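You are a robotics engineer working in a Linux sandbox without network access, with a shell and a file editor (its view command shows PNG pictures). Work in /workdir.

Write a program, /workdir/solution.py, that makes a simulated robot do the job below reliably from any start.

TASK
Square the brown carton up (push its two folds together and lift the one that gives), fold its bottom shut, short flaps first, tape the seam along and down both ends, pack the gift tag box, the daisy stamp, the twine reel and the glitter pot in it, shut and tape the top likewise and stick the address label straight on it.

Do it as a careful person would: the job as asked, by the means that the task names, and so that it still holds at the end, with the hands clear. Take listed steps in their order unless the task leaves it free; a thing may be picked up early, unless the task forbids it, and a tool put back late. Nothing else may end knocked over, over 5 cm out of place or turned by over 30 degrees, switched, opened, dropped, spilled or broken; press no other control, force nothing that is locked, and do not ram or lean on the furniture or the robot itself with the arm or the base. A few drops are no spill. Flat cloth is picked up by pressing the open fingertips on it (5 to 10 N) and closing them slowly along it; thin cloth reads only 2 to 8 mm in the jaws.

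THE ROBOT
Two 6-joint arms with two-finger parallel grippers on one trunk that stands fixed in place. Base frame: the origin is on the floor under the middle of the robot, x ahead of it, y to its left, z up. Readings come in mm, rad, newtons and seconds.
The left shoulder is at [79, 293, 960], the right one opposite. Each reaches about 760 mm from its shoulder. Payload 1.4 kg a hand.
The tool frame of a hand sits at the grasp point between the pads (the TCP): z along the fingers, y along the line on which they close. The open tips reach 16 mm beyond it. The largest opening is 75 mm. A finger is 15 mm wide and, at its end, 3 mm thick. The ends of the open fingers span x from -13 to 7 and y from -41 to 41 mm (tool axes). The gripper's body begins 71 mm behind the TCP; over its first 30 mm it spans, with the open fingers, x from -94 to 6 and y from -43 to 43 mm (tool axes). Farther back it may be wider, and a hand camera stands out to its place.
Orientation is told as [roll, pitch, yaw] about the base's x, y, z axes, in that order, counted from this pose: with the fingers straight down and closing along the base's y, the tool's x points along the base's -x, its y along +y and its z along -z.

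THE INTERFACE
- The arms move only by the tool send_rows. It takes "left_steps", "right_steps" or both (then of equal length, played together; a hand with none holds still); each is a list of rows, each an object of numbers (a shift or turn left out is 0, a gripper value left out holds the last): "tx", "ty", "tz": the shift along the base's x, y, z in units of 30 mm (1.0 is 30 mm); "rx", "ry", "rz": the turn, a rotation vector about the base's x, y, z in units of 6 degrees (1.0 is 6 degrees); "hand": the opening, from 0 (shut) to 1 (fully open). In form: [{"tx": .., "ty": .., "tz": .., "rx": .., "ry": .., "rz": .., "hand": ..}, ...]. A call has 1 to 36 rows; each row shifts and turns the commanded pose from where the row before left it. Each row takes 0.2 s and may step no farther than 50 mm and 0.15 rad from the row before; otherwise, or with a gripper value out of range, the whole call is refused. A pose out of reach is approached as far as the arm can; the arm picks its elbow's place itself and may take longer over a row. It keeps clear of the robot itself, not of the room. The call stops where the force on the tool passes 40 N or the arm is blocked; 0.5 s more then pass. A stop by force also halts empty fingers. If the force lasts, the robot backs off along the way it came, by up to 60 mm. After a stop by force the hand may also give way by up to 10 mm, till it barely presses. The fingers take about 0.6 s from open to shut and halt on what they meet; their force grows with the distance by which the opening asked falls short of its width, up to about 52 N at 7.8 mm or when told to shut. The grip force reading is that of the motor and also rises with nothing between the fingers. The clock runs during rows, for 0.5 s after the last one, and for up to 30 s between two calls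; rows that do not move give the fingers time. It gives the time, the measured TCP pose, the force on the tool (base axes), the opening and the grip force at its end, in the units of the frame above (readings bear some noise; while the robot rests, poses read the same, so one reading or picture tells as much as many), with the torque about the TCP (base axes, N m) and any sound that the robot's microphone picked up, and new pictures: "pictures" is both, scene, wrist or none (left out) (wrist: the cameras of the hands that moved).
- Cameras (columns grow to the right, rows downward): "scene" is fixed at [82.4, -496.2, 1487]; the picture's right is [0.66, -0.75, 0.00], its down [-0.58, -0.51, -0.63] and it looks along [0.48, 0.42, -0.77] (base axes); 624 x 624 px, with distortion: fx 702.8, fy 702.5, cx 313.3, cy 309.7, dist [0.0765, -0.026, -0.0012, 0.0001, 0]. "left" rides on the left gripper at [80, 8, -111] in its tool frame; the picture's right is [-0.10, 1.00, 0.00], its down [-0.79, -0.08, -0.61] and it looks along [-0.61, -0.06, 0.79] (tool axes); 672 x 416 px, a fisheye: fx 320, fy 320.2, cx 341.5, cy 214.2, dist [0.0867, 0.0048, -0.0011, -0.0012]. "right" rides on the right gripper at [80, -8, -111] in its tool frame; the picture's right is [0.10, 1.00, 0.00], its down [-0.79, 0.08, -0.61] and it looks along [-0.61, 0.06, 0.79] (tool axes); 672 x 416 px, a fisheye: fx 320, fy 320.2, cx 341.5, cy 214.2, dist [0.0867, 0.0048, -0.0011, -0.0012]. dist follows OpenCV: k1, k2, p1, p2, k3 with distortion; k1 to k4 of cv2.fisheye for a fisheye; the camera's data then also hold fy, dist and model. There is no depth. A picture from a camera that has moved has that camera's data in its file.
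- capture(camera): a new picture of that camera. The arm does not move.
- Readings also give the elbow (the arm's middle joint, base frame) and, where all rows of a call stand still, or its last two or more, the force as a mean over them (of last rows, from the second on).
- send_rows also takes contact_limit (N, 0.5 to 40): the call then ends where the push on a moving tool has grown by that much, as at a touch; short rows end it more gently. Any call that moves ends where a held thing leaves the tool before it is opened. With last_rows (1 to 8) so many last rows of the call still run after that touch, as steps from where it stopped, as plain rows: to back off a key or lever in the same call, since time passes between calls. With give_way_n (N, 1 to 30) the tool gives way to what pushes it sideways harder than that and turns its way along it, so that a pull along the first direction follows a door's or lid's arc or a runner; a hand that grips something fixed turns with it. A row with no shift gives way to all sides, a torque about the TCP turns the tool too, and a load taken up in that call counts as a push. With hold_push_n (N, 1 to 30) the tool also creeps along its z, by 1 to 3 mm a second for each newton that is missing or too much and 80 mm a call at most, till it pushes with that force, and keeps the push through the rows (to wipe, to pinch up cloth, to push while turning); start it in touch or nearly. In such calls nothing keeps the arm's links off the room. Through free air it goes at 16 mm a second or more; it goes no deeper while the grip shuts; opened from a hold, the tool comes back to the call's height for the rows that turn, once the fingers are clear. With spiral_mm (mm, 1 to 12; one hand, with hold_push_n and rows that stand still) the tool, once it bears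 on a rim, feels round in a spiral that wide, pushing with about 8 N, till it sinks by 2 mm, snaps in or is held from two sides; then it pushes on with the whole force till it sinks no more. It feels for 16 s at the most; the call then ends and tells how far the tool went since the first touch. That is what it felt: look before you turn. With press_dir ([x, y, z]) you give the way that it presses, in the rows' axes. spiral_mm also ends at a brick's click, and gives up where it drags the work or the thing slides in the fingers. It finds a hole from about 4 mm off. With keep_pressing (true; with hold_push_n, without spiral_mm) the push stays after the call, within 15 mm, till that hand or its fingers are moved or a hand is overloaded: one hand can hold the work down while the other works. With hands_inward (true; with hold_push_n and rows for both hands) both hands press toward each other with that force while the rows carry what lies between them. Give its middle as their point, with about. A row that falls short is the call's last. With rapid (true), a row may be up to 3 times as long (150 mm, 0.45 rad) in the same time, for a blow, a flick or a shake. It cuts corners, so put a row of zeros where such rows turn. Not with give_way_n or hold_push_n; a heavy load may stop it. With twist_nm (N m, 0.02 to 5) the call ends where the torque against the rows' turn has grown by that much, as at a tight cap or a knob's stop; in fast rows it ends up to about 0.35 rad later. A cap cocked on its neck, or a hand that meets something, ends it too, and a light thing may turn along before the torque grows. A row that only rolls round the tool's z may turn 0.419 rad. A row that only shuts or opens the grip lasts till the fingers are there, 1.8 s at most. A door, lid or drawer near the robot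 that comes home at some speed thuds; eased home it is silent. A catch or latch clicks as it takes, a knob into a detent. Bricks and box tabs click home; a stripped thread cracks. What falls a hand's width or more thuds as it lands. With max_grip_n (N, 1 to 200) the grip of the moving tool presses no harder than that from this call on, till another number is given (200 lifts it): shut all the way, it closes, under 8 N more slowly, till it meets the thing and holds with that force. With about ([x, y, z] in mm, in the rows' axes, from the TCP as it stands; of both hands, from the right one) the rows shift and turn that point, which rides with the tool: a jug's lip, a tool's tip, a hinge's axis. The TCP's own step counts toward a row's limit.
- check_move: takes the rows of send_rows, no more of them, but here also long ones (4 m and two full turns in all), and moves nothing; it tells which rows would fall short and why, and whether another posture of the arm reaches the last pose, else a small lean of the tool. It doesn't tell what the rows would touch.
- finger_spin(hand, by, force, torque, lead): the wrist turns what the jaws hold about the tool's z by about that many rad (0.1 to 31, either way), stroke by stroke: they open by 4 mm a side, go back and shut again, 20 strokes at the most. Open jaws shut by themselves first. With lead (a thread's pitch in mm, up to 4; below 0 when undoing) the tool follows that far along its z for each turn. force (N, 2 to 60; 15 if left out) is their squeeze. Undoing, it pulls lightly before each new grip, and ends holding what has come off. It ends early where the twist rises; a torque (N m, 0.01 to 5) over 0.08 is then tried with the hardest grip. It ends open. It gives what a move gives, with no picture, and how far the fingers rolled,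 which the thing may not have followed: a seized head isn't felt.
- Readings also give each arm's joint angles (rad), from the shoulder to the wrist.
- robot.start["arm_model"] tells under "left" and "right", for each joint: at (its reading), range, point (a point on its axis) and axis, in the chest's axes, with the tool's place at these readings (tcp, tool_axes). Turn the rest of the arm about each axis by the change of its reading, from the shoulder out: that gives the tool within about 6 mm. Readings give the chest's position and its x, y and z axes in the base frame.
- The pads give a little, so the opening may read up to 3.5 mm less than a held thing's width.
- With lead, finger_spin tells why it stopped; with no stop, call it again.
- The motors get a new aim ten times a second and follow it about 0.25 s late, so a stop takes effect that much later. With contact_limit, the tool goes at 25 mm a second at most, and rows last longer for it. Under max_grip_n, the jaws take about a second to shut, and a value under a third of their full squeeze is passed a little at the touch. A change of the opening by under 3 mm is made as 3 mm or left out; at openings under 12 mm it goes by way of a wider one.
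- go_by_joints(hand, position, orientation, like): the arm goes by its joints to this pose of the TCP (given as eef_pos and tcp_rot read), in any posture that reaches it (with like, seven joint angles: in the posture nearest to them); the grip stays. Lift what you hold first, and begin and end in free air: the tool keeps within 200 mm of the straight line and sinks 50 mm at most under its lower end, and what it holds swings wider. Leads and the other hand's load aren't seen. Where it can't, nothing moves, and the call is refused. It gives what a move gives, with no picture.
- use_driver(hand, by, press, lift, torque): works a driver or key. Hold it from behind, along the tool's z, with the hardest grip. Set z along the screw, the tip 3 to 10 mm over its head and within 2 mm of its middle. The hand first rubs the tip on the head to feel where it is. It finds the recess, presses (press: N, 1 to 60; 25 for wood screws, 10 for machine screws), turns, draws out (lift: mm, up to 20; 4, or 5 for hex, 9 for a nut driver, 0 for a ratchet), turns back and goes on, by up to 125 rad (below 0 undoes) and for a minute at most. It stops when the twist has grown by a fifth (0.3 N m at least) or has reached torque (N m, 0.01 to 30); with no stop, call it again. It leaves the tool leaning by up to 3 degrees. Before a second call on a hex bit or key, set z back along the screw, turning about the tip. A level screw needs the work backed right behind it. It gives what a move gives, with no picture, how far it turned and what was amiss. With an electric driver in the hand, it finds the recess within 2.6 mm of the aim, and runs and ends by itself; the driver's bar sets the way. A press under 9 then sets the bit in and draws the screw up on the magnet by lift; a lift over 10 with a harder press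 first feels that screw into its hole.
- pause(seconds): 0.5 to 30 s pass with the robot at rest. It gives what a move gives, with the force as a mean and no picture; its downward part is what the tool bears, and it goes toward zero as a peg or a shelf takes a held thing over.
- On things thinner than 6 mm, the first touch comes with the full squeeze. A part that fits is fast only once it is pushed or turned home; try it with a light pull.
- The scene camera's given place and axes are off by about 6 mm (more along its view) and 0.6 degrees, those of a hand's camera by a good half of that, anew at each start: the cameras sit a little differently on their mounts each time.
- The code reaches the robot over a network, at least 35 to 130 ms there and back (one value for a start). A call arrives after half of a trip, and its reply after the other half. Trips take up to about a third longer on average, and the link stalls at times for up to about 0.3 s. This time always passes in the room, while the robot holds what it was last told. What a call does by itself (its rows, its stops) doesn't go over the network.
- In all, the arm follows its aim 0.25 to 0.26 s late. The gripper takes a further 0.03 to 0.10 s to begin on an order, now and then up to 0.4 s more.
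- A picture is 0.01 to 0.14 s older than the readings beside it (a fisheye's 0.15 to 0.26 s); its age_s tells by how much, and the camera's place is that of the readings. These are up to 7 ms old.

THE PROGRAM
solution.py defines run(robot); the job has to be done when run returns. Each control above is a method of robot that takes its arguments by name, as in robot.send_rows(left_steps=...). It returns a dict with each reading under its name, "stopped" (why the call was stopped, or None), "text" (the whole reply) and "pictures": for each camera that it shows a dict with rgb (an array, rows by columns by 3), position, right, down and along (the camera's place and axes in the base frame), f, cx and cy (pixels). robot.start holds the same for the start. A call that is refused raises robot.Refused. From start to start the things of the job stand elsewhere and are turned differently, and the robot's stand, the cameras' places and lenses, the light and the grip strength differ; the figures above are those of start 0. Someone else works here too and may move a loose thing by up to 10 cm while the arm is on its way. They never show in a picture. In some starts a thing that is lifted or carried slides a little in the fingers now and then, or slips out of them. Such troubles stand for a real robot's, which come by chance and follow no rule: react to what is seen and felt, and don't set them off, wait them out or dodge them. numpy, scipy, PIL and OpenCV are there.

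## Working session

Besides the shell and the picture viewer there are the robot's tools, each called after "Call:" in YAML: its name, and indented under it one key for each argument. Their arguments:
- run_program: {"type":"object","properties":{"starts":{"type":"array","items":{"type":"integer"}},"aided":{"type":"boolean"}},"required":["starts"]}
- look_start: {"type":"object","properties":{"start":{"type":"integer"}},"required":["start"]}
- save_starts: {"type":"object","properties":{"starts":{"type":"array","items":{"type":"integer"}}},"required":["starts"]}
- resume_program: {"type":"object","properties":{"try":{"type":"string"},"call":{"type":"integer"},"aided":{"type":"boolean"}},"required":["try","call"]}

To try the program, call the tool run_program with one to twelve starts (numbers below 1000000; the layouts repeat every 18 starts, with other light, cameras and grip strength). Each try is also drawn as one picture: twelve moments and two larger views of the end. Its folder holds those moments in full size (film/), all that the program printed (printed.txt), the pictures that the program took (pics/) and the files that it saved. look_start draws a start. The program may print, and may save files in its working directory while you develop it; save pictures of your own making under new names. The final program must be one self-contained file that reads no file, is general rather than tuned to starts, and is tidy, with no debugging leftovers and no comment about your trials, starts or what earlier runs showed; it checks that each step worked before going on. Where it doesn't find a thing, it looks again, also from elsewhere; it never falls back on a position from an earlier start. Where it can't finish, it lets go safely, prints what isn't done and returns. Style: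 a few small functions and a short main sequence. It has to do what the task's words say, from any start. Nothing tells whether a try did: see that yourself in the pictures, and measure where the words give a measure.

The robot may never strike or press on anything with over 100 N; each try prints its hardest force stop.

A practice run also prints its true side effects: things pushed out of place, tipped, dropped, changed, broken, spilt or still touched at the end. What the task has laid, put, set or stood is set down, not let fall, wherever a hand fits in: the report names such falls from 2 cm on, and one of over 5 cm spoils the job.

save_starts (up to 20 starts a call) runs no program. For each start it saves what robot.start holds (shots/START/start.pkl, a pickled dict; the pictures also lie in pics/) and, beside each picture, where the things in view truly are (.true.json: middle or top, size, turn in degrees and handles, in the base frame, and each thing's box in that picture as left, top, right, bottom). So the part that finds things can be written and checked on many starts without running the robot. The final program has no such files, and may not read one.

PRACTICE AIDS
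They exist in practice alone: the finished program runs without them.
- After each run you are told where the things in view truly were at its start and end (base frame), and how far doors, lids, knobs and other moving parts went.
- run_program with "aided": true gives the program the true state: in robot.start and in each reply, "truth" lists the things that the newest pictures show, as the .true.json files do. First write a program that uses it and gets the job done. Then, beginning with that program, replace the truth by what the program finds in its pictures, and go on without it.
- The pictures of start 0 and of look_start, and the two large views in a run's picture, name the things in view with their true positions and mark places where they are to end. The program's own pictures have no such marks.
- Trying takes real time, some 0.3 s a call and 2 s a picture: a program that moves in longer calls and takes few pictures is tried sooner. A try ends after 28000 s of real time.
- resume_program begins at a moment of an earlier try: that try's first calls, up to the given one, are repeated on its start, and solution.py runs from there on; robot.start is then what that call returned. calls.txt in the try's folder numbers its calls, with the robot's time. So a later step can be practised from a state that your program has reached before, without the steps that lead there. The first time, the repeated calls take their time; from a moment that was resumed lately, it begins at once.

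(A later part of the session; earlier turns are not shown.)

Call:
run_program:
  starts: [18,19,20,21,22,26,27,28,30,31,33,35]
  aided: true

```text
start 18: the program ran to its end; ended at 1975 s after 994 calls; force stops 0; side effects: none; picture: runs/101_start18/film.png
truly, at the start (base frame, mm): brown carton middle [494.0, -104.0, 742.0], turned -107.0 degrees; gift tag box middle [473.0, 194.0, 758.0], turned -92.0 degrees; brown carton inside top [452.0, -91.0, 818.0], turned -107.0 degrees; daisy stamp middle [387.0, 120.0, 756.0], turned -92.0 degrees; twine reel middle [390.0, 204.0, 761.0], turned -92.0 degrees; glitter pot middle [471.0, 109.0, 761.0], turned -92.0 degrees; address label middle [620.0, 174.0, 815.0], turned -88.0 degrees; picking tray middle [430.0, 160.0, 746.0], turned -92.0 degrees; brown carton back bottom flap middle [365.0, -221.0, 751.0], turned to 0.0 degrees (shut 90.0, open 0.0); brown carton front bottom flap middle [410.0, -78.0, 742.0], turned to 0.0 degrees (shut 90.0, open 0.0); brown carton left bottom flap middle [422.0, -50.0, 748.0], turned to 0.0 degrees (shut 90.0, open 0.0); brown carton right bottom flap middle [360.0, -251.0, 744.0], turned to -0.0 degrees (shut 90.0, open 0.0); brown carton back wall middle [450.0, -247.0, 751.0], turned to 178.0 degrees (shut 90.0, open 0.0); brown carton left wall middle [503.0, -75.0, 748.0], turned to 2.0 degrees (shut 90.0, open 0.0); brown carton right wall middle [441.0, -276.0, 744.0], turned to 2.0 degrees (shut 90.0, open 0.0); brown carton back top flap middle [535.0, -274.0, 751.0], turned to 0.0 degrees (shut 90.0, open 0.0)
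truly, at the end (base frame, mm): brown carton middle [549.0, -122.0, 792.0], turned -48.0 degrees; address label middle [515.0, -152.0, 845.0], turned -138.0 degrees; picking tray middle [431.0, 160.0, 746.0], turned -92.0 degrees
truly, parts that move: brown carton back bottom flap turns from 90 (shut) to 0 (open) degrees: 0 at the start, -11.3 to 90.3 on the way, 89.9 at the end; brown carton front bottom flap turns from 90 (shut) to 0 (open) degrees: 0 at the start, -3.9 to 90.3 on the way, 90 at the end; brown carton left bottom flap turns from 90 (shut) to 0 (open) degrees: 0 at the start, -2.7 to 148.4 on the way, 89.7 at the end; brown carton right bottom flap turns from 90 (shut) to 0 (open) degrees: -0 at the start, -0.3 to 145.8 on the way, 89.8 at the end; brown carton back wall turns from 90 (shut) to 0 (open) degrees: 178 at the start, 45 to 178 on the way, 90.6 at the end; brown carton left wall turns from 90 (shut) to 0 (open) degrees: 2 at the start, 2 to 135 on the way, 89.4 at the end; brown carton right wall turns from 90 (shut) to 0 (open) degrees: 2 at the start, 2 to 135 on the way, 89.4 at the end; brown carton back top flap turns from 90 (shut) to 0 (open) degrees: 0 at the start, -11.6 to 90.4 on the way, 89.7 at the end
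Trouble: a hand was stopped: stopped in row 5 (right hand): the held thing left the tool; the commanded pose is now the measured one.
done up to 15

start 19: the program ran to its end; ended at 747 s after 343 calls; force stops 0; side effects: none; picture: runs/101_start19/film.png
truly, at the start (base frame, mm): brown carton middle [378.0, -112.0, 742.0], turned -97.0 degrees; gift tag box middle [372.0, 210.0, 758.0], turned -90.0 degrees; brown carton inside top [334.0, -106.0, 818.0], turned -97.0 degrees; daisy stamp middle [288.0, 133.0, 756.0], turned -90.0 degrees; twine reel middle [288.0, 217.0, 761.0], turned -90.0 degrees; glitter pot middle [372.0, 125.0, 761.0], turned -90.0 degrees; address label middle [505.0, 145.0, 815.0], turned -94.0 degrees; brown carton left bottom flap middle [297.0, -72.0, 748.0], turned to 0.0 degrees (shut 90.0, open 0.0); brown carton left wall middle [381.0, -82.0, 748.0], turned to 2.0 degrees (shut 90.0, open 0.0); brown carton front bottom flap middle [290.0, -101.0, 742.0], turned to 0.0 degrees (shut 90.0, open 0.0); brown carton left top flap middle [466.0, -92.0, 748.0], turned to 0.0 degrees (shut 90.0, open 0.0); brown carton front top flap middle [466.0, -122.0, 742.0], turned to 0.0 degrees (shut 90.0, open 0.0); picking tray middle [330.0, 175.0, 746.0], turned -90.0 degrees; brown carton back bottom flap middle [272.0, -250.0, 751.0], turned to 0.0 degrees (shut 90.0, open 0.0); brown carton back wall middle [360.0, -261.0, 751.0], turned to 178.0 degrees (shut 90.0, open 0.0); brown carton right bottom flap middle [273.0, -281.0, 744.0], turned to -0.0 degrees (shut 90.0, open 0.0)
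truly, at the end (base frame, mm): brown carton middle [376.0, -193.0, 866.0], turned -49.0 degrees; gift tag box middle [372.0, 210.0, 758.0], turned -90.0 degrees; daisy stamp middle [288.0, 133.0, 756.0], turned -90.0 degrees; twine reel middle [288.0, 217.0, 761.0], turned -90.0 degrees; glitter pot middle [372.0, 125.0, 761.0], turned -90.0 degrees; address label middle [505.0, 145.0, 815.0], turned -94.0 degrees; picking tray middle [330.0, 175.0, 746.0], turned -90.0 degrees; label feeder middle [531.0, 143.0, 777.0], turned -94.0 degrees
truly, parts that move: brown carton left bottom flap turns from 90 (shut) to 0 (open) degrees: 0 at the start, -0.8 to 153.6 on the way, 86.5 at the end; brown carton left wall turns from 90 (shut) to 0 (open) degrees: 2 at the start, 2 to 135 on the way, 88.9 at the end; brown carton front bottom flap turns from 90 (shut) to 0 (open) degrees: 0 at the start, -3.9 to 52.6 on the way, 24.4 at the end; brown carton left top flap turns from 90 (shut) to 0 (open) degrees: 0 at the start, -1.3 to 0 on the way, -1.1 at the end; brown carton front top flap turns from 90 (shut) to 0 (open) degrees: 0 at the start, -0.5 to 1.7 on the way, -0.5 at the end; brown carton back bottom flap turns from 90 (shut) to 0 (open) degrees: 0 at the start, -15.1 to 55.8 on the way, 30.1 at the end; brown carton back wall turns from 90 (shut) to 0 (open) degrees: 178 at the start, 45 to 178 on the way, 91.1 at the end; brown carton right bottom flap turns from 90 (shut) to 0 (open) degrees: -0 at the start, -0.5 to 144.1 on the way, 86.2 at the end
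Trouble: a hand was stopped: out of reach.
Trouble: a hand was stopped: stopped in row 20 (left hand): the arm was blocked; the commanded pose is now the measured one.
Trouble: the fingers missed the flap.
Trouble: there is no place where the hands can do the work.
Trouble: there is no place where the hands can do the work.
exit at 6

start 20: the program ran to its end; ended at 168 s after 98 calls; force stops 0; side effects: none; picture: runs/101_start20/film.png
truly, at the start (base frame, mm): brown carton middle [384.0, -28.0, 742.0], turned -88.0 degrees; gift tag box middle [375.0, 251.0, 758.0], turned -79.0 degrees; brown carton inside top [340.0, -30.0, 818.0], turned -88.0 degrees; daisy stamp middle [307.0, 159.0, 756.0], turned -79.0 degrees; twine reel middle [291.0, 241.0, 761.0], turned -79.0 degrees; glitter pot middle [391.0, 167.0, 761.0], turned -79.0 degrees; address label middle [511.0, 186.0, 815.0], turned -90.0 degrees; brown carton left bottom flap middle [298.0, -1.0, 748.0], turned to 0.0 degrees (shut 90.0, open 0.0); brown carton front bottom flap middle [295.0, -31.0, 742.0], turned to 0.0 degrees (shut 90.0, open 0.0); brown carton back bottom flap middle [300.0, -181.0, 751.0], turned to 0.0 degrees (shut 90.0, open 0.0); brown carton left wall middle [383.0, 2.0, 748.0], turned to 2.0 degrees (shut 90.0, open 0.0); picking tray middle [340.0, 208.0, 746.0], turned -79.0 degrees; brown carton right bottom flap middle [305.0, -211.0, 744.0], turned to -0.0 degrees (shut 90.0, open 0.0); brown carton back wall middle [389.0, -178.0, 751.0], turned to 178.0 degrees (shut 90.0, open 0.0); brown carton right wall middle [390.0, -209.0, 744.0], turned to 2.0 degrees (shut 90.0, open 0.0); brown carton left top flap middle [468.0, 5.0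, 748.0], turned to 0.0 degrees (shut 90.0, open 0.0)
truly, at the end (base frame, mm): brown carton middle [384.0, -28.0, 742.0], turned -88.0 degrees; gift tag box middle [375.0, 251.0, 758.0], turned -79.0 degrees; brown carton inside top [340.0, -30.0, 818.0], turned -88.0 degrees; daisy stamp middle [307.0, 159.0, 756.0], turned -79.0 degrees; twine reel middle [291.0, 241.0, 761.0], turned -79.0 degrees; glitter pot middle [391.0, 167.0, 761.0], turned -79.0 degrees; address label middle [511.0, 186.0, 815.0], turned -90.0 degrees; picking tray middle [340.0, 208.0, 746.0], turned -79.0 degrees; label feeder middle [537.0, 186.0, 777.0], turned -90.0 degrees
truly, parts that move: brown carton left bottom flap turns from 90 (shut) to 0 (open) degrees: 0 at the start, 0 to 0 on the way, 0 at the end; brown carton front bottom flap turns from 90 (shut) to 0 (open) degrees: 0 at the start, 0 to 0 on the way, 0 at the end; brown carton back bottom flap turns from 90 (shut) to 0 (open) degrees: 0 at the start, 0 to 0 on the way, 0 at the end; brown carton left wall turns from 90 (shut) to 0 (open) degrees: 2 at the start, 2 to 2 on the way, 2 at the end; brown carton right bottom flap turns from 90 (shut) to 0 (open) degrees: -0 at the start, -0 to -0 on the way, -0 at the end; brown carton back wall turns from 90 (shut) to 0 (open) degrees: 178 at the start, 178 to 178 on the way, 178 at the end; brown carton right wall turns from 90 (shut) to 0 (open) degrees: 2 at the start, 2 to 2 on the way, 2 at the end; brown carton left top flap turns from 90 (shut) to 0 (open) degrees: 0 at the start, 0 to 0 on the way, 0 at the end
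Trouble: there is no place where the hands can do the work.
Trouble: there is no place where the hands can do the work.
Trouble: there is no place where the hands can do the work.
Trouble: there is no place where the hands can do the work.
GAVE UP 2 open the carton

start 21: the program ran to its end; ended at 1967 s after 992 calls; force stops 0; side effects: none; picture: runs/101_start21/film.png
truly, at the start (base frame, mm): brown carton middle [495.0, -74.0, 742.0], turned -98.0 degrees; gift tag box middle [490.0, 202.0, 758.0], turned -87.0 degrees; brown carton inside top [451.0, -68.0, 818.0], turned -98.0 degrees; daisy stamp middle [409.0, 122.0, 756.0], turned -87.0 degrees; twine reel middle [405.0, 205.0, 761.0], turned -87.0 degrees; glitter pot middle [494.0, 118.0, 761.0], turned -87.0 degrees; address label middle [614.0, 152.0, 815.0], turned -89.0 degrees; picking tray middle [449.0, 165.0, 746.0], turned -87.0 degrees; brown carton back bottom flap middle [387.0, -211.0, 751.0], turned to 0.0 degrees (shut 90.0, open 0.0); brown carton front bottom flap middle [407.0, -62.0, 742.0], turned to 0.0 degrees (shut 90.0, open 0.0); brown carton left bottom flap middle [415.0, -33.0, 748.0], turned to 0.0 degrees (shut 90.0, open 0.0); brown carton right bottom flap middle [387.0, -241.0, 744.0], turned to -0.0 degrees (shut 90.0, open 0.0); brown carton back wall middle [475.0, -223.0, 751.0], turned to 178.0 degrees (shut 90.0, open 0.0); brown carton left wall middle [499.0, -44.0, 748.0], turned to 2.0 degrees (shut 90.0, open 0.0); brown carton right wall middle [471.0, -253.0, 744.0], turned to 2.0 degrees (shut 90.0, open 0.0); label feeder middle [640.0, 153.0, 777.0], turned -89.0 degrees
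truly, at the end (base frame, mm): brown carton middle [519.0, -37.0, 792.0], turned -38.0 degrees; address label middle [493.0, -72.0, 845.0], turned -127.0 degrees; picking tray middle [450.0, 165.0, 746.0], turned -87.0 degrees
truly, parts that move: brown carton back bottom flap turns from 90 (shut) to 0 (open) degrees: 0 at the start, -24.2 to 90.3 on the way, 90 at the end; brown carton front bottom flap turns from 90 (shut) to 0 (open) degrees: 0 at the start, -5.6 to 90.3 on the way, 90 at the end; brown carton left bottom flap turns from 90 (shut) to 0 (open) degrees: 0 at the start, -2.1 to 155.6 on the way, 89.7 at the end; brown carton right bottom flap turns from 90 (shut) to 0 (open) degrees: -0 at the start, -6.7 to 143.8 on the way, 89.8 at the end; brown carton back wall turns from 90 (shut) to 0 (open) degrees: 178 at the start, 45 to 178 on the way, 91.1 at the end; brown carton left wall turns from 90 (shut) to 0 (open) degrees: 2 at the start, 2 to 135 on the way, 88.9 at the end; brown carton right wall turns from 90 (shut) to 0 (open) degrees: 2 at the start, 2 to 135 on the way, 88.9 at the end; brown carton right top flap turns from 90 (shut) to 0 (open) degrees: -0 at the start, -0.4 to 148 on the way, 90 at the end
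Trouble: a hand was stopped: out of reach.
done up to 15

start 22: the program ran to its end; ended at 374 s after 147 calls; force stops 0; side effects: none; picture: runs/101_start22/film.png
truly, at the start (base frame, mm): gift tag box middle [542.0, 148.0, 758.0], turned -107.0 degrees; brown carton inside top [484.0, -104.0, 818.0], turned -114.0 degrees; daisy stamp middle [439.0, 100.0, 756.0], turned -107.0 degrees; twine reel middle [464.0, 180.0, 761.0], turned -107.0 degrees; glitter pot middle [516.0, 67.0, 761.0], turned -107.0 degrees; address label middle [681.0, 104.0, 815.0], turned -82.0 degrees; brown carton back bottom flap middle [382.0, -223.0, 751.0], turned to 0.0 degrees (shut 90.0, open 0.0); brown carton front bottom flap middle [444.0, -86.0, 742.0], turned to 0.0 degrees (shut 90.0, open 0.0); brown carton right bottom flap middle [373.0, -252.0, 744.0], turned to -0.0 degrees (shut 90.0, open 0.0); brown carton left bottom flap middle [460.0, -60.0, 748.0], turned to 0.0 degrees (shut 90.0, open 0.0); picking tray middle [491.0, 127.0, 746.0], turned -107.0 degrees; brown carton back wall middle [463.0, -259.0, 751.0], turned to 178.0 degrees (shut 90.0, open 0.0); brown carton right wall middle [450.0, -287.0, 744.0], turned to 2.0 degrees (shut 90.0, open 0.0); brown carton left wall middle [537.0, -95.0, 748.0], turned to 2.0 degrees (shut 90.0, open 0.0); brown carton back top flap middle [544.0, -296.0, 751.0], turned to 0.0 degrees (shut 90.0, open 0.0); brown carton right top flap middle [528.0, -322.0, 744.0], turned to -0.0 degrees (shut 90.0, open 0.0)
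truly, at the end (base frame, mm): brown carton middle [459.0, -186.0, 742.0], turned -108.0 degrees; gift tag box middle [542.0, 148.0, 758.0], turned -107.0 degrees; brown carton inside top [417.0, -173.0, 818.0], turned -108.0 degrees; daisy stamp middle [439.0, 100.0, 756.0], turned -107.0 degrees; twine reel middle [464.0, 180.0, 761.0], turned -107.0 degrees; glitter pot middle [516.0, 67.0, 761.0], turned -107.0 degrees; address label middle [681.0, 104.0, 815.0], turned -82.0 degrees; brown carton right bottom flap middle [329.0, -315.0, 792.0], turned to 0.0 degrees (shut 90.0, open 0.0); picking tray middle [491.0, 127.0, 746.0], turned -107.0 degrees; brown carton back bottom flap middle [340.0, -266.0, 845.0], turned to 0.0 degrees (shut 90.0, open 0.0); brown carton right wall middle [409.0, -341.0, 792.0], turned to 41.5 degrees (shut 90.0, open 0.0); brown carton back wall middle [425.0, -293.0, 845.0], turned to 138.5 degrees (shut 90.0, open 0.0)
truly, parts that move: brown carton back bottom flap turns from 90 (shut) to 0 (open) degrees: 0 at the start, 0 to 0 on the way, 0 at the end; brown carton front bottom flap turns from 90 (shut) to 0 (open) degrees: 0 at the start, 0 to 0.2 on the way, 0.2 at the end; brown carton right bottom flap turns from 90 (shut) to 0 (open) degrees: -0 at the start, -0 to -0 on the way, 0 at the end; brown carton left bottom flap turns from 90 (shut) to 0 (open) degrees: 0 at the start, 0 to 0 on the way, 0 at the end; brown carton back wall turns from 90 (shut) to 0 (open) degrees: 178 at the start, 74.6 to 178 on the way, 138.5 at the end; brown carton right wall turns from 90 (shut) to 0 (open) degrees: 2 at the start, 2 to 105.4 on the way, 41.5 at the end; brown carton left wall turns from 90 (shut) to 0 (open) degrees: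 2 at the start, 2 to 105.4 on the way, 41.5 at the end; brown carton back top flap turns from 90 (shut) to 0 (open) degrees: 0 at the start, 0 to 0 on the way, 0 at the end
Trouble: the carton is not to be seen as it should stand.
Trouble: the carton is not to be seen as it should stand.
Trouble: the carton is not to be seen as it should stand.
Trouble: the carton is not to be seen as it should stand.
GAVE UP 2 open the carton

start 26: the program ran to its end; ended at 1820 s after 916 calls; force stops 0; side effects: none; picture: runs/101_start26/film.png
truly, at the start (base frame, mm): brown carton middle [410.0, -136.0, 742.0], turned -90.0 degrees; gift tag box middle [433.0, 154.0, 758.0], turned -90.0 degrees; brown carton inside top [365.0, -136.0, 818.0], turned -90.0 degrees; daisy stamp middle [348.0, 77.0, 756.0], turned -90.0 degrees; twine reel middle [349.0, 161.0, 761.0], turned -90.0 degrees; glitter pot middle [432.0, 69.0, 761.0], turned -90.0 degrees; address label middle [558.0, 104.0, 815.0], turned -93.0 degrees; brown carton left bottom flap middle [325.0, -106.0, 748.0], turned to 0.0 degrees (shut 90.0, open 0.0); brown carton front bottom flap middle [321.0, -136.0, 742.0], turned to 0.0 degrees (shut 90.0, open 0.0); picking tray middle [390.0, 119.0, 746.0], turned -90.0 degrees; brown carton left wall middle [409.0, -106.0, 748.0], turned to 2.0 degrees (shut 90.0, open 0.0); brown carton back bottom flap middle [322.0, -286.0, 751.0], turned to 0.0 degrees (shut 90.0, open 0.0); brown carton back wall middle [411.0, -286.0, 751.0], turned to 178.0 degrees (shut 90.0, open 0.0); brown carton right bottom flap middle [326.0, -316.0, 744.0], turned to -0.0 degrees (shut 90.0, open 0.0); brown carton left top flap middle [494.0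, -105.0, 748.0], turned to 0.0 degrees (shut 90.0, open 0.0); brown carton front top flap middle [498.0, -135.0, 742.0], turned to 0.0 degrees (shut 90.0, open 0.0)
truly, at the end (base frame, mm): brown carton middle [543.0, -109.0, 792.0], turned -48.0 degrees; address label middle [508.0, -139.0, 845.0], turned -138.0 degrees; picking tray middle [390.0, 119.0, 746.0], turned -90.0 degrees
truly, parts that move: brown carton left bottom flap turns from 90 (shut) to 0 (open) degrees: 0 at the start, -1.8 to 152.2 on the way, 89.7 at the end; brown carton front bottom flap turns from 90 (shut) to 0 (open) degrees: 0 at the start, -4.5 to 90.4 on the way, 90 at the end; brown carton left wall turns from 90 (shut) to 0 (open) degrees: 2 at the start, 2 to 135 on the way, 89.7 at the end; brown carton back bottom flap turns from 90 (shut) to 0 (open) degrees: 0 at the start, -12.7 to 90.4 on the way, 90 at the end; brown carton back wall turns from 90 (shut) to 0 (open) degrees: 178 at the start, 45 to 178 on the way, 90.3 at the end; brown carton right bottom flap turns from 90 (shut) to 0 (open) degrees: -0 at the start, -3.8 to 144.2 on the way, 89.8 at the end; brown carton left top flap turns from 90 (shut) to 0 (open) degrees: 0 at the start, -1.4 to 156.1 on the way, 91.7 at the end; brown carton front top flap turns from 90 (shut) to 0 (open) degrees: 0 at the start, -2.6 to 90.4 on the way, 90.3 at the end
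Trouble: a hand was stopped: out of reach.
done up to 15

start 27: the program ran to its end; ended at 308 s after 170 calls; force stops 0; side effects: none; picture: runs/101_start27/film.png
truly, at the start (base frame, mm): brown carton middle [439.0, -85.0, 742.0], turned -111.0 degrees; gift tag box middle [422.0, 210.0, 758.0], turned -90.0 degrees; brown carton inside top [398.0, -69.0, 818.0], turned -111.0 degrees; daisy stamp middle [338.0, 133.0, 756.0], turned -90.0 degrees; twine reel middle [338.0, 217.0, 761.0], turned -90.0 degrees; glitter pot middle [422.0, 125.0, 761.0], turned -90.0 degrees; address label middle [558.0, 164.0, 815.0], turned -104.0 degrees; brown carton back bottom flap middle [303.0, -193.0, 751.0], turned to 0.0 degrees (shut 90.0, open 0.0); picking tray middle [380.0, 175.0, 746.0], turned -90.0 degrees; brown carton front bottom flap middle [356.0, -53.0, 742.0], turned to 0.0 degrees (shut 90.0, open 0.0); brown carton right bottom flap middle [296.0, -223.0, 744.0], turned to -0.0 degrees (shut 90.0, open 0.0); brown carton left bottom flap middle [370.0, -26.0, 748.0], turned to 0.0 degrees (shut 90.0, open 0.0); brown carton back wall middle [386.0, -225.0, 751.0], turned to 178.0 degrees (shut 90.0, open 0.0); brown carton right wall middle [375.0, -253.0, 744.0], turned to 2.0 degrees (shut 90.0, open 0.0); brown carton left wall middle [450.0, -56.0, 748.0], turned to 2.0 degrees (shut 90.0, open 0.0); brown carton back top flap middle [469.0, -256.0, 751.0], turned to 0.0 degrees (shut 90.0, open 0.0)
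truly, at the end (base frame, mm): brown carton middle [352.0, -65.0, 866.0], turned -61.0 degrees; gift tag box middle [422.0, 210.0, 758.0], turned -90.0 degrees; brown carton inside top [419.0, -29.0, 911.0], turned -61.0 degrees; daisy stamp middle [338.0, 133.0, 756.0], turned -90.0 degrees; twine reel middle [338.0, 217.0, 761.0], turned -90.0 degrees; glitter pot middle [422.0, 125.0, 761.0], turned -90.0 degrees; address label middle [558.0, 164.0, 815.0], turned -104.0 degrees; brown carton left bottom flap middle [374.0, 2.0, 951.0], turned to 0.0 degrees (shut 90.0, open 0.0); brown carton front bottom flap middle [352.0, -65.0, 955.0], turned to 0.1 degrees (shut 90.0, open 0.0); brown carton back bottom flap middle [494.0, -119.0, 955.0], turned to 1.0 degrees (shut 90.0, open 0.0); brown carton right bottom flap middle [473.0, -187.0, 951.0], turned to -0.8 degrees (shut 90.0, open 0.0); brown carton left wall middle [374.0, 2.0, 866.0], turned to 39.7 degrees (shut 90.0, open 0.0); brown carton right wall middle [473.0, -186.0, 866.0], turned to 39.7 degrees (shut 90.0, open 0.0); brown carton back wall middle [495.0, -119.0, 866.0], turned to 140.3 degrees (shut 90.0, open 0.0); brown carton left top flap middle [374.0, 3.0, 782.0], turned to -1.4 degrees (shut 90.0, open 0.0); brown carton front top flap middle [353.0, -65.0, 778.0], turned to 1.0 degrees (shut 90.0, open 0.0)
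truly, parts that move: brown carton back bottom flap turns from 90 (shut) to 0 (open) degrees: 0 at the start, -12.8 to 9.2 on the way, 1 at the end; brown carton front bottom flap turns from 90 (shut) to 0 (open) degrees: 0 at the start, 0 to 0.1 on the way, 0.1 at the end; brown carton right bottom flap turns from 90 (shut) to 0 (open) degrees: -0 at the start, -4.8 to -0 on the way, -0.8 at the end; brown carton left bottom flap turns from 90 (shut) to 0 (open) degrees: 0 at the start, 0 to 0 on the way, 0 at the end; brown carton back wall turns from 90 (shut) to 0 (open) degrees: 178 at the start, 77 to 178 on the way, 140.3 at the end; brown carton right wall turns from 90 (shut) to 0 (open) degrees: 2 at the start, 2 to 103 on the way, 39.7 at the end; brown carton left wall turns from 90 (shut) to 0 (open) degrees: 2 at the start, 2 to 103 on the way, 39.7 at the end; brown carton back top flap turns from 90 (shut) to 0 (open) degrees: 0 at the start, -0.5 to 0 on the way, -0.3 at the end
Trouble: a hand was stopped: out of reach.
The left arm could not withdraw: a hand was stopped: out of reach.
The right arm could not withdraw: a hand was stopped: out of reach.
Trouble: a hand was stopped: out of reach.
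The right arm could not withdraw: a hand was stopped: out of reach.
Trouble: a hand was stopped: out of reach.
The right arm could not withdraw: a hand was stopped: out of reach.
Trouble: a hand was stopped: out of reach.
The left arm could not withdraw: a hand was stopped: out of reach.
The right arm could not withdraw: a hand was stopped: out of reach.
GAVE UP 4 square it

start 28: the program ran to its end; ended at 1534 s after 746 calls; force stops 0; side effects: none; picture: runs/101_start28/film.png
truly, at the start (base frame, mm): brown carton middle [306.0, -81.0, 742.0], turned -87.0 degrees; gift tag box middle [346.0, 197.0, 758.0], turned -95.0 degrees; brown carton inside top [261.0, -84.0, 818.0], turned -87.0 degrees; daisy stamp middle [256.0, 127.0, 756.0], turned -95.0 degrees; twine reel middle [263.0, 211.0, 761.0], turned -95.0 degrees; glitter pot middle [339.0, 112.0, 761.0], turned -95.0 degrees; address label middle [473.0, 168.0, 815.0], turned -104.0 degrees; brown carton left wall middle [304.0, -51.0, 748.0], turned to 2.0 degrees (shut 90.0, open 0.0); brown carton left bottom flap middle [219.0, -56.0, 748.0], turned to 0.0 degrees (shut 90.0, open 0.0); picking tray middle [301.0, 165.0, 746.0], turned -95.0 degrees; brown carton front bottom flap middle [217.0, -86.0, 742.0], turned to 0.0 degrees (shut 90.0, open 0.0); brown carton left top flap middle [389.0, -46.0, 748.0], turned to 0.0 degrees (shut 90.0, open 0.0); brown carton front top flap middle [394.0, -76.0, 742.0], turned to 0.0 degrees (shut 90.0, open 0.0); brown carton back wall middle [314.0, -231.0, 751.0], turned to 178.0 degrees (shut 90.0, open 0.0); brown carton back bottom flap middle [225.0, -236.0, 751.0], turned to 0.0 degrees (shut 90.0, open 0.0); label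 feeder middle [498.0, 162.0, 777.0], turned -104.0 degrees
truly, at the end (base frame, mm): brown carton middle [477.0, -58.0, 792.0], turned -75.0 degrees; gift tag box middle [440.0, -50.0, 760.0], turned 94.0 degrees; brown carton inside top [403.0, -79.0, 748.0], turned -75.0 degrees; daisy stamp middle [379.0, -56.0, 760.0], turned 105.0 degrees; twine reel middle [395.0, -122.0, 764.0], turned 55.0 degrees; glitter pot middle [451.0, -108.0, 764.0], turned -141.0 degrees; address label middle [473.0, 168.0, 815.0], turned -104.0 degrees; picking tray middle [302.0, 165.0, 746.0], turned -95.0 degrees; label feeder middle [498.0, 162.0, 777.0], turned -104.0 degrees; brown carton left wall middle [376.0, 21.0, 792.0], turned to 87.4 degrees (shut 90.0, open 0.0); yellow t-shirt middle [618.0, 365.0, 778.0], its own corners (two of the hem, then the upper outer ends) [[650.0, 268.0, 747.0], [653.0, 360.0, 745.0], [690.0, 434.0, 748.0], [523.0, 331.0, 745.0]], the middle of its top edge [578.0, 460.0, 755.0], 23% lying open; sorting tub middle [607.0, 367.0, 770.0], turned 0.0 degrees; brown carton left top flap middle [388.0, -15.0, 839.0], turned to 91.0 degrees (shut 90.0, open 0.0)
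truly, parts that move: brown carton left wall turns from 90 (shut) to 0 (open) degrees: 2 at the start, 2 to 135 on the way, 87.4 at the end; brown carton left bottom flap turns from 90 (shut) to 0 (open) degrees: 0 at the start, -2.8 to 151.6 on the way, 89.7 at the end; brown carton front bottom flap turns from 90 (shut) to 0 (open) degrees: 0 at the start, -5.7 to 90.3 on the way, 89.9 at the end; brown carton left top flap turns from 90 (shut) to 0 (open) degrees: 0 at the start, -1.4 to 153.3 on the way, 91 at the end; brown carton front top flap turns from 90 (shut) to 0 (open) degrees: 0 at the start, -0.9 to 5.2 on the way, 0.2 at the end; brown carton back wall turns from 90 (shut) to 0 (open) degrees: 178 at the start, 45 to 178 on the way, 92.6 at the end; brown carton back bottom flap turns from 90 (shut) to 0 (open) degrees: 0 at the start, -17.1 to 90.4 on the way, 90 at the end; brown carton right bottom flap turns from 90 (shut) to 0 (open) degrees: -0 at the start, -6.1 to 144.6 on the way, 89.8 at the end
Trouble: a hand was stopped: out of reach.
Trouble: there is no place where the hands can do the work.
Trouble: there is no place where the hands can do the work.
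Trouble: there is no place where the hands can do the work.
Trouble: there is no place where the hands can do the work.
exit at 11

start 30: the program ran to its end; ended at 1151 s after 612 calls; force stops 1, the hardest at 41 N; side effects: none; picture: runs/101_start30/film.png
truly, at the start (base frame, mm): brown carton middle [379.0, -21.0, 742.0], turned -110.0 degrees; gift tag box middle [380.0, 257.0, 758.0], turned -97.0 degrees; brown carton inside top [337.0, -5.0, 818.0], turned -110.0 degrees; daisy stamp middle [288.0, 191.0, 756.0], turned -97.0 degrees; twine reel middle [298.0, 274.0, 761.0], turned -97.0 degrees; glitter pot middle [371.0, 173.0, 761.0], turned -97.0 degrees; address label middle [522.0, 217.0, 815.0], turned -85.0 degrees; brown carton back bottom flap middle [244.0, -131.0, 751.0], turned to 0.0 degrees (shut 90.0, open 0.0); brown carton front bottom flap middle [296.0, 10.0, 742.0], turned to 0.0 degrees (shut 90.0, open 0.0); brown carton left bottom flap middle [310.0, 37.0, 748.0], turned to 0.0 degrees (shut 90.0, open 0.0); brown carton right bottom flap middle [238.0, -161.0, 744.0], turned to -0.0 degrees (shut 90.0, open 0.0); brown carton back wall middle [328.0, -161.0, 751.0], turned to 178.0 degrees (shut 90.0, open 0.0); brown carton left wall middle [389.0, 8.0, 748.0], turned to 2.0 degrees (shut 90.0, open 0.0); brown carton right wall middle [317.0, -190.0, 744.0], turned to 2.0 degrees (shut 90.0, open 0.0); picking tray middle [335.0, 227.0, 746.0], turned -97.0 degrees; brown carton back top flap middle [411.0, -192.0, 751.0], turned to 0.0 degrees (shut 90.0, open 0.0)
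truly, at the end (base frame, mm): brown carton middle [348.0, -207.0, 866.0], turned -41.0 degrees; gift tag box middle [380.0, 257.0, 758.0], turned -97.0 degrees; brown carton inside top [398.0, -149.0, 911.0], turned -41.0 degrees; daisy stamp middle [288.0, 191.0, 756.0], turned -97.0 degrees; twine reel middle [298.0, 274.0, 761.0], turned -97.0 degrees; glitter pot middle [371.0, 173.0, 761.0], turned -97.0 degrees; address label middle [522.0, 217.0, 815.0], turned -85.0 degrees; brown carton back wall middle [453.0, -95.0, 866.0], turned to 92.6 degrees (shut 90.0, open 0.0); brown carton back bottom flap middle [428.0, -124.0, 917.0], turned to 90.1 degrees (shut 90.0, open 0.0); brown carton left bottom flap middle [348.0, -108.0, 913.0], turned to 89.9 degrees (shut 90.0, open 0.0); brown carton right bottom flap middle [454.0, -195.0, 913.0], turned to 89.9 degrees (shut 90.0, open 0.0); brown carton front bottom flap middle [373.0, -178.0, 917.0], turned to 90.2 degrees (shut 90.0, open 0.0); brown carton back top flap middle [454.0, -94.0, 778.0], turned to -1.3 degrees (shut 90.0, open 0.0); brown carton left wall middle [320.0, -82.0, 866.0], turned to 87.4 degrees (shut 90.0, open 0.0); brown carton right wall middle [482.0, -221.0, 866.0], turned to 87.4 degrees (shut 90.0, open 0.0); brown carton left top flap middle [319.0, -81.0, 782.0], turned to -1.0 degrees (shut 90.0, open 0.0)
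truly, parts that move: brown carton back bottom flap turns from 90 (shut) to 0 (open) degrees: 0 at the start, -14.2 to 90.3 on the way, 90.1 at the end; brown carton front bottom flap turns from 90 (shut) to 0 (open) degrees: 0 at the start, -4.6 to 90.3 on the way, 90.2 at the end; brown carton left bottom flap turns from 90 (shut) to 0 (open) degrees: 0 at the start, -1.9 to 153.9 on the way, 89.9 at the end; brown carton right bottom flap turns from 90 (shut) to 0 (open) degrees: -0 at the start, -5.1 to 144.5 on the way, 89.9 at the end; brown carton back wall turns from 90 (shut) to 0 (open) degrees: 178 at the start, 45 to 178 on the way, 92.6 at the end; brown carton left wall turns from 90 (shut) to 0 (open) degrees: 2 at the start, 2 to 135 on the way, 87.4 at the end; brown carton right wall turns from 90 (shut) to 0 (open) degrees: 2 at the start, 2 to 135 on the way, 87.4 at the end; brown carton back top flap turns from 90 (shut) to 0 (open) degrees: 0 at the start, -1.4 to 2.5 on the way, -1.3 at the end
Trouble: a hand was stopped: stopped in row 4 (left hand): the force on the tool passed its limit at 41 N (the readings are from after the stop); the commanded pose is now the measured one.
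Trouble: the fingers missed the flap.
Trouble: the fingers missed the flap.
Trouble: the fingers missed the flap.
Trouble: the fingers missed the flap.
exit at 8

start 31: the program ran to its end; ended at 1040 s after 483 calls; force stops 0; side effects: none; picture: runs/101_start31/film.png
truly, at the start (base frame, mm): brown carton middle [458.0, 199.0, 742.0], turned -38.0 degrees; gift tag box middle [281.0, 420.0, 758.0], turned -63.0 degrees; brown carton inside top [431.0, 164.0, 818.0], turned -38.0 degrees; daisy stamp middle [242.0, 313.0, 756.0], turned -63.0 degrees; twine reel middle [203.0, 388.0, 761.0], turned -63.0 degrees; glitter pot middle [320.0, 345.0, 761.0], turned -63.0 degrees; address label middle [387.0, 496.0, 815.0], turned -54.0 degrees; label feeder middle [408.0, 511.0, 777.0], turned -54.0 degrees; picking tray middle [260.0, 370.0, 746.0], turned -63.0 degrees; brown carton left bottom flap middle [382.0, 151.0, 748.0], turned to 0.0 degrees (shut 90.0, open 0.0); brown carton front bottom flap middle [403.0, 129.0, 742.0], turned to 0.0 degrees (shut 90.0, open 0.0); brown carton left top flap middle [487.0, 285.0, 748.0], turned to 0.0 degrees (shut 90.0, open 0.0); brown carton back bottom flap middle [522.0, 37.0, 751.0], turned to 0.0 degrees (shut 90.0, open 0.0); brown carton left wall middle [434.0, 218.0, 748.0], turned to 2.0 degrees (shut 90.0, open 0.0); brown carton right bottom flap middle [548.0, 22.0, 744.0], turned to -0.0 degrees (shut 90.0, open 0.0); yellow t-shirt middle [355.0, 730.0, 778.0], its own corners (two of the hem, then the upper outer ends) [[447.0, 685.0, 747.0], [384.0, 752.0, 745.0], [358.0, 830.0, 748.0], [312.0, 639.0, 745.0]], the middle of its top edge [260.0, 769.0, 755.0], 23%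 lying open
truly, at the end (base frame, mm): brown carton middle [390.0, 147.0, 866.0], turned -90.0 degrees; gift tag box middle [281.0, 420.0, 758.0], turned -63.0 degrees; brown carton inside top [467.0, 147.0, 911.0], turned -90.0 degrees; daisy stamp middle [242.0, 313.0, 756.0], turned -63.0 degrees; twine reel middle [203.0, 388.0, 761.0], turned -63.0 degrees; glitter pot middle [320.0, 345.0, 761.0], turned -63.0 degrees; address label middle [387.0, 496.0, 815.0], turned -54.0 degrees; picking tray middle [260.0, 370.0, 746.0], turned -63.0 degrees; label feeder middle [408.0, 511.0, 777.0], turned -54.0 degrees; brown carton left bottom flap middle [464.0, 231.0, 951.0], turned to 0.3 degrees (shut 90.0, open 0.0); brown carton front bottom flap middle [390.0, 147.0, 955.0], turned to 0.2 degrees (shut 90.0, open 0.0); brown carton left wall middle [464.0, 231.0, 866.0], turned to 72.4 degrees (shut 90.0, open 0.0); brown carton left top flap middle [465.0, 231.0, 782.0], turned to -1.0 degrees (shut 90.0, open 0.0); yellow t-shirt middle [355.0, 730.0, 778.0], its own corners (two of the hem, then the upper outer ends) [[447.0, 685.0, 747.0], [384.0, 752.0, 745.0], [358.0, 830.0, 748.0], [312.0, 639.0, 745.0]], the middle of its top edge [260.0, 769.0, 755.0], 23% lying open; sorting tub middle [346.0, 724.0, 770.0], turned 45.0 degrees; brown carton front top flap middle [390.0, 147.0, 778.0], turned to -0.7 degrees (shut 90.0, open 0.0)
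truly, parts that move: brown carton left bottom flap turns from 90 (shut) to 0 (open) degrees: 0 at the start, -9.8 to 0.4 on the way, 0.3 at the end; brown carton front bottom flap turns from 90 (shut) to 0 (open) degrees: 0 at the start, 0 to 0.3 on the way, 0.2 at the end; brown carton left top flap turns from 90 (shut) to 0 (open) degrees: 0 at the start, -1 to 0.1 on the way, -1 at the end; brown carton back bottom flap turns from 90 (shut) to 0 (open) degrees: 0 at the start, -10.5 to 11.1 on the way, 0.4 at the end; brown carton left wall turns from 90 (shut) to 0 (open) degrees: 2 at the start, 2 to 135 on the way, 72.4 at the end; brown carton right bottom flap turns from 90 (shut) to 0 (open) degrees: -0 at the start, -11.2 to 0.1 on the way, 0 at the end; brown carton front top flap turns from 90 (shut) to 0 (open) degrees: 0 at the start, -0.7 to 0.5 on the way, -0.7 at the end; brown carton back wall turns from 90 (shut) to 0 (open) degrees: 178 at the start, 45 to 178 on the way, 107.6 at the end
Trouble: the carton's folds did not give.
Trouble: the carton's folds did not give.
Trouble: the carton's folds did not give.
Trouble: the carton is not to be seen as it should stand.
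Trouble: the carton is not to be seen as it should stand.
exit at 5

start 33: the program ran to its end; ended at 960 s after 494 calls; force stops 2, the hardest at 40 N; side effects: carton back is still touched; carton left is still touched; picture: runs/101_start33/film.png
truly, at the start (base frame, mm): gift tag box middle [522.0, 160.0, 758.0], turned -90.0 degrees; brown carton inside top [485.0, -158.0, 818.0], turned -82.0 degrees; daisy stamp middle [438.0, 83.0, 756.0], turned -90.0 degrees; twine reel middle [438.0, 167.0, 761.0], turned -90.0 degrees; glitter pot middle [522.0, 75.0, 761.0], turned -90.0 degrees; address label middle [657.0, 88.0, 815.0], turned -95.0 degrees; brown carton left bottom flap middle [441.0, -133.0, 748.0], turned to 0.0 degrees (shut 90.0, open 0.0); picking tray middle [480.0, 125.0, 746.0], turned -90.0 degrees; brown carton front bottom flap middle [441.0, -164.0, 742.0], turned to 0.0 degrees (shut 90.0, open 0.0); brown carton left wall middle [525.0, -122.0, 748.0], turned to 2.0 degrees (shut 90.0, open 0.0); brown carton back bottom flap middle [461.0, -312.0, 751.0], turned to 0.0 degrees (shut 90.0, open 0.0); brown carton right bottom flap middle [469.0, -342.0, 744.0], turned to -0.0 degrees (shut 90.0, open 0.0); brown carton back wall middle [549.0, -300.0, 751.0], turned to 178.0 degrees (shut 90.0, open 0.0); brown carton left top flap middle [609.0, -110.0, 748.0], turned to 0.0 degrees (shut 90.0, open 0.0); brown carton front top flap middle [617.0, -140.0, 742.0], turned to 0.0 degrees (shut 90.0, open 0.0); brown carton right wall middle [553.0, -330.0, 744.0], turned to 2.0 degrees (shut 90.0, open 0.0)
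truly, at the end (base frame, mm): brown carton middle [290.0, -28.0, 856.0], turned 12.0 degrees; gift tag box middle [522.0, 160.0, 758.0], turned -90.0 degrees; brown carton inside top [253.0, 47.0, 884.0], turned 12.0 degrees; daisy stamp middle [438.0, 83.0, 756.0], turned -90.0 degrees; twine reel middle [438.0, 167.0, 761.0], turned -90.0 degrees; glitter pot middle [522.0, 75.0, 761.0], turned -90.0 degrees; address label middle [657.0, 88.0, 815.0], turned -95.0 degrees; brown carton back wall middle [273.0, 124.0, 844.0], turned to 92.6 degrees (shut 90.0, open 0.0); brown carton back bottom flap middle [249.0, 87.0, 890.0], turned to 89.1 degrees (shut 90.0, open 0.0); brown carton right bottom flap middle [309.0, 61.0, 928.0], turned to 89.7 degrees (shut 90.0, open 0.0); brown carton right wall middle [367.0, 67.0, 912.0], turned to 87.4 degrees (shut 90.0, open 0.0); brown carton back top flap middle [326.0, 124.0, 772.0], turned to 0.8 degrees (shut 90.0, open 0.0); brown carton front bottom flap middle [254.0, 9.0, 894.0], turned to 89.1 degrees (shut 90.0, open 0.0); brown carton right top flap middle [416.0, 66.0, 843.0], turned to 1.4 degrees (shut 90.0, open 0.0); brown carton left bottom flap middle [199.0, 34.0, 849.0], turned to 89.7 degrees (shut 90.0, open 0.0); brown carton left wall middle [196.0, 30.0, 788.0], turned to 87.4 degrees (shut 90.0, open 0.0)
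truly, parts that move: brown carton left bottom flap turns from 90 (shut) to 0 (open) degrees: 0 at the start, -1 to 156.2 on the way, 89.7 at the end; brown carton front bottom flap turns from 90 (shut) to 0 (open) degrees: 0 at the start, -6 to 90.3 on the way, 89.1 at the end; brown carton left wall turns from 90 (shut) to 0 (open) degrees: 2 at the start, 2 to 135 on the way, 87.4 at the end; brown carton back bottom flap turns from 90 (shut) to 0 (open) degrees: 0 at the start, -13.3 to 90.3 on the way, 89.1 at the end; brown carton right bottom flap turns from 90 (shut) to 0 (open) degrees: -0 at the start, -5.4 to 144.8 on the way, 89.7 at the end; brown carton back wall turns from 90 (shut) to 0 (open) degrees: 178 at the start, 45 to 178 on the way, 92.6 at the end; brown carton left top flap turns from 90 (shut) to 0 (open) degrees: 0 at the start, -1.4 to 0 on the way, -0.3 at the end; brown carton front top flap turns from 90 (shut) to 0 (open) degrees: 0 at the start, -4 to 2 on the way, -1.4 at the end
Trouble: a hand was stopped: stopped in row 4 (left hand): the force on the tool passed its limit at 40 N (the readings are from after the stop); the commanded pose is now the measured one.
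Trouble: a hand was stopped: stopped in row 5 (left hand): the force on the tool passed its limit at 40 N (the readings are from after the stop); the commanded pose is now the measured one.
Trouble: a hand was stopped: out of reach.
Trouble: the carton is not to be seen as it should stand.
Trouble: the carton is not to be seen as it should stand.
exit at 7

start 35: the program ran to its end; ended at 1782 s after 935 calls; force stops 0; side effects: none; picture: runs/101_start35/film.png
truly, at the start (base frame, mm): brown carton middle [425.0, -140.0, 742.0], turned -90.0 degrees; gift tag box middle [422.0, 160.0, 758.0], turned -90.0 degrees; brown carton inside top [380.0, -140.0, 818.0], turned -90.0 degrees; daisy stamp middle [338.0, 83.0, 756.0], turned -90.0 degrees; twine reel middle [338.0, 167.0, 761.0], turned -90.0 degrees; glitter pot middle [422.0, 75.0, 761.0], turned -90.0 degrees; address label middle [579.0, 105.0, 815.0], turned -90.0 degrees; picking tray middle [380.0, 125.0, 746.0], turned -90.0 degrees; brown carton left bottom flap middle [340.0, -110.0, 748.0], turned to 0.0 degrees (shut 90.0, open 0.0); brown carton front bottom flap middle [336.0, -140.0, 742.0], turned to 0.0 degrees (shut 90.0, open 0.0); brown carton back bottom flap middle [336.0, -290.0, 751.0], turned to 0.0 degrees (shut 90.0, open 0.0); brown carton left wall middle [425.0, -110.0, 748.0], turned to 2.0 degrees (shut 90.0, open 0.0); brown carton right bottom flap middle [340.0, -320.0, 744.0], turned to -0.0 degrees (shut 90.0, open 0.0); brown carton back wall middle [425.0, -290.0, 751.0], turned to 178.0 degrees (shut 90.0, open 0.0); brown carton right wall middle [425.0, -320.0, 744.0], turned to 2.0 degrees (shut 90.0, open 0.0); brown carton left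 top flap middle [510.0, -110.0, 748.0], turned to 0.0 degrees (shut 90.0, open 0.0)
truly, at the end (base frame, mm): brown carton middle [559.0, -81.0, 792.0], turned -45.0 degrees; address label middle [529.0, -114.0, 845.0], turned -136.0 degrees; picking tray middle [380.0, 125.0, 746.0], turned -90.0 degrees
truly, parts that move: brown carton left bottom flap turns from 90 (shut) to 0 (open) degrees: 0 at the start, -7.7 to 151.6 on the way, 89.7 at the end; brown carton front bottom flap turns from 90 (shut) to 0 (open) degrees: 0 at the start, -4.8 to 90.3 on the way, 89.9 at the end; brown carton back bottom flap turns from 90 (shut) to 0 (open) degrees: 0 at the start, -14.6 to 90.3 on the way, 89.9 at the end; brown carton left wall turns from 90 (shut) to 0 (open) degrees: 2 at the start, 2 to 135 on the way, 88.4 at the end; brown carton right bottom flap turns from 90 (shut) to 0 (open) degrees: -0 at the start, -6.1 to 142.4 on the way, 89.7 at the end; brown carton back wall turns from 90 (shut) to 0 (open) degrees: 178 at the start, 45 to 178 on the way, 91.6 at the end; brown carton right wall turns from 90 (shut) to 0 (open) degrees: 2 at the start, 2 to 135 on the way, 88.4 at the end; brown carton left top flap turns from 90 (shut) to 0 (open) degrees: 0 at the start, -1.4 to 154.2 on the way, 90.9 at the end
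done up to 15
```

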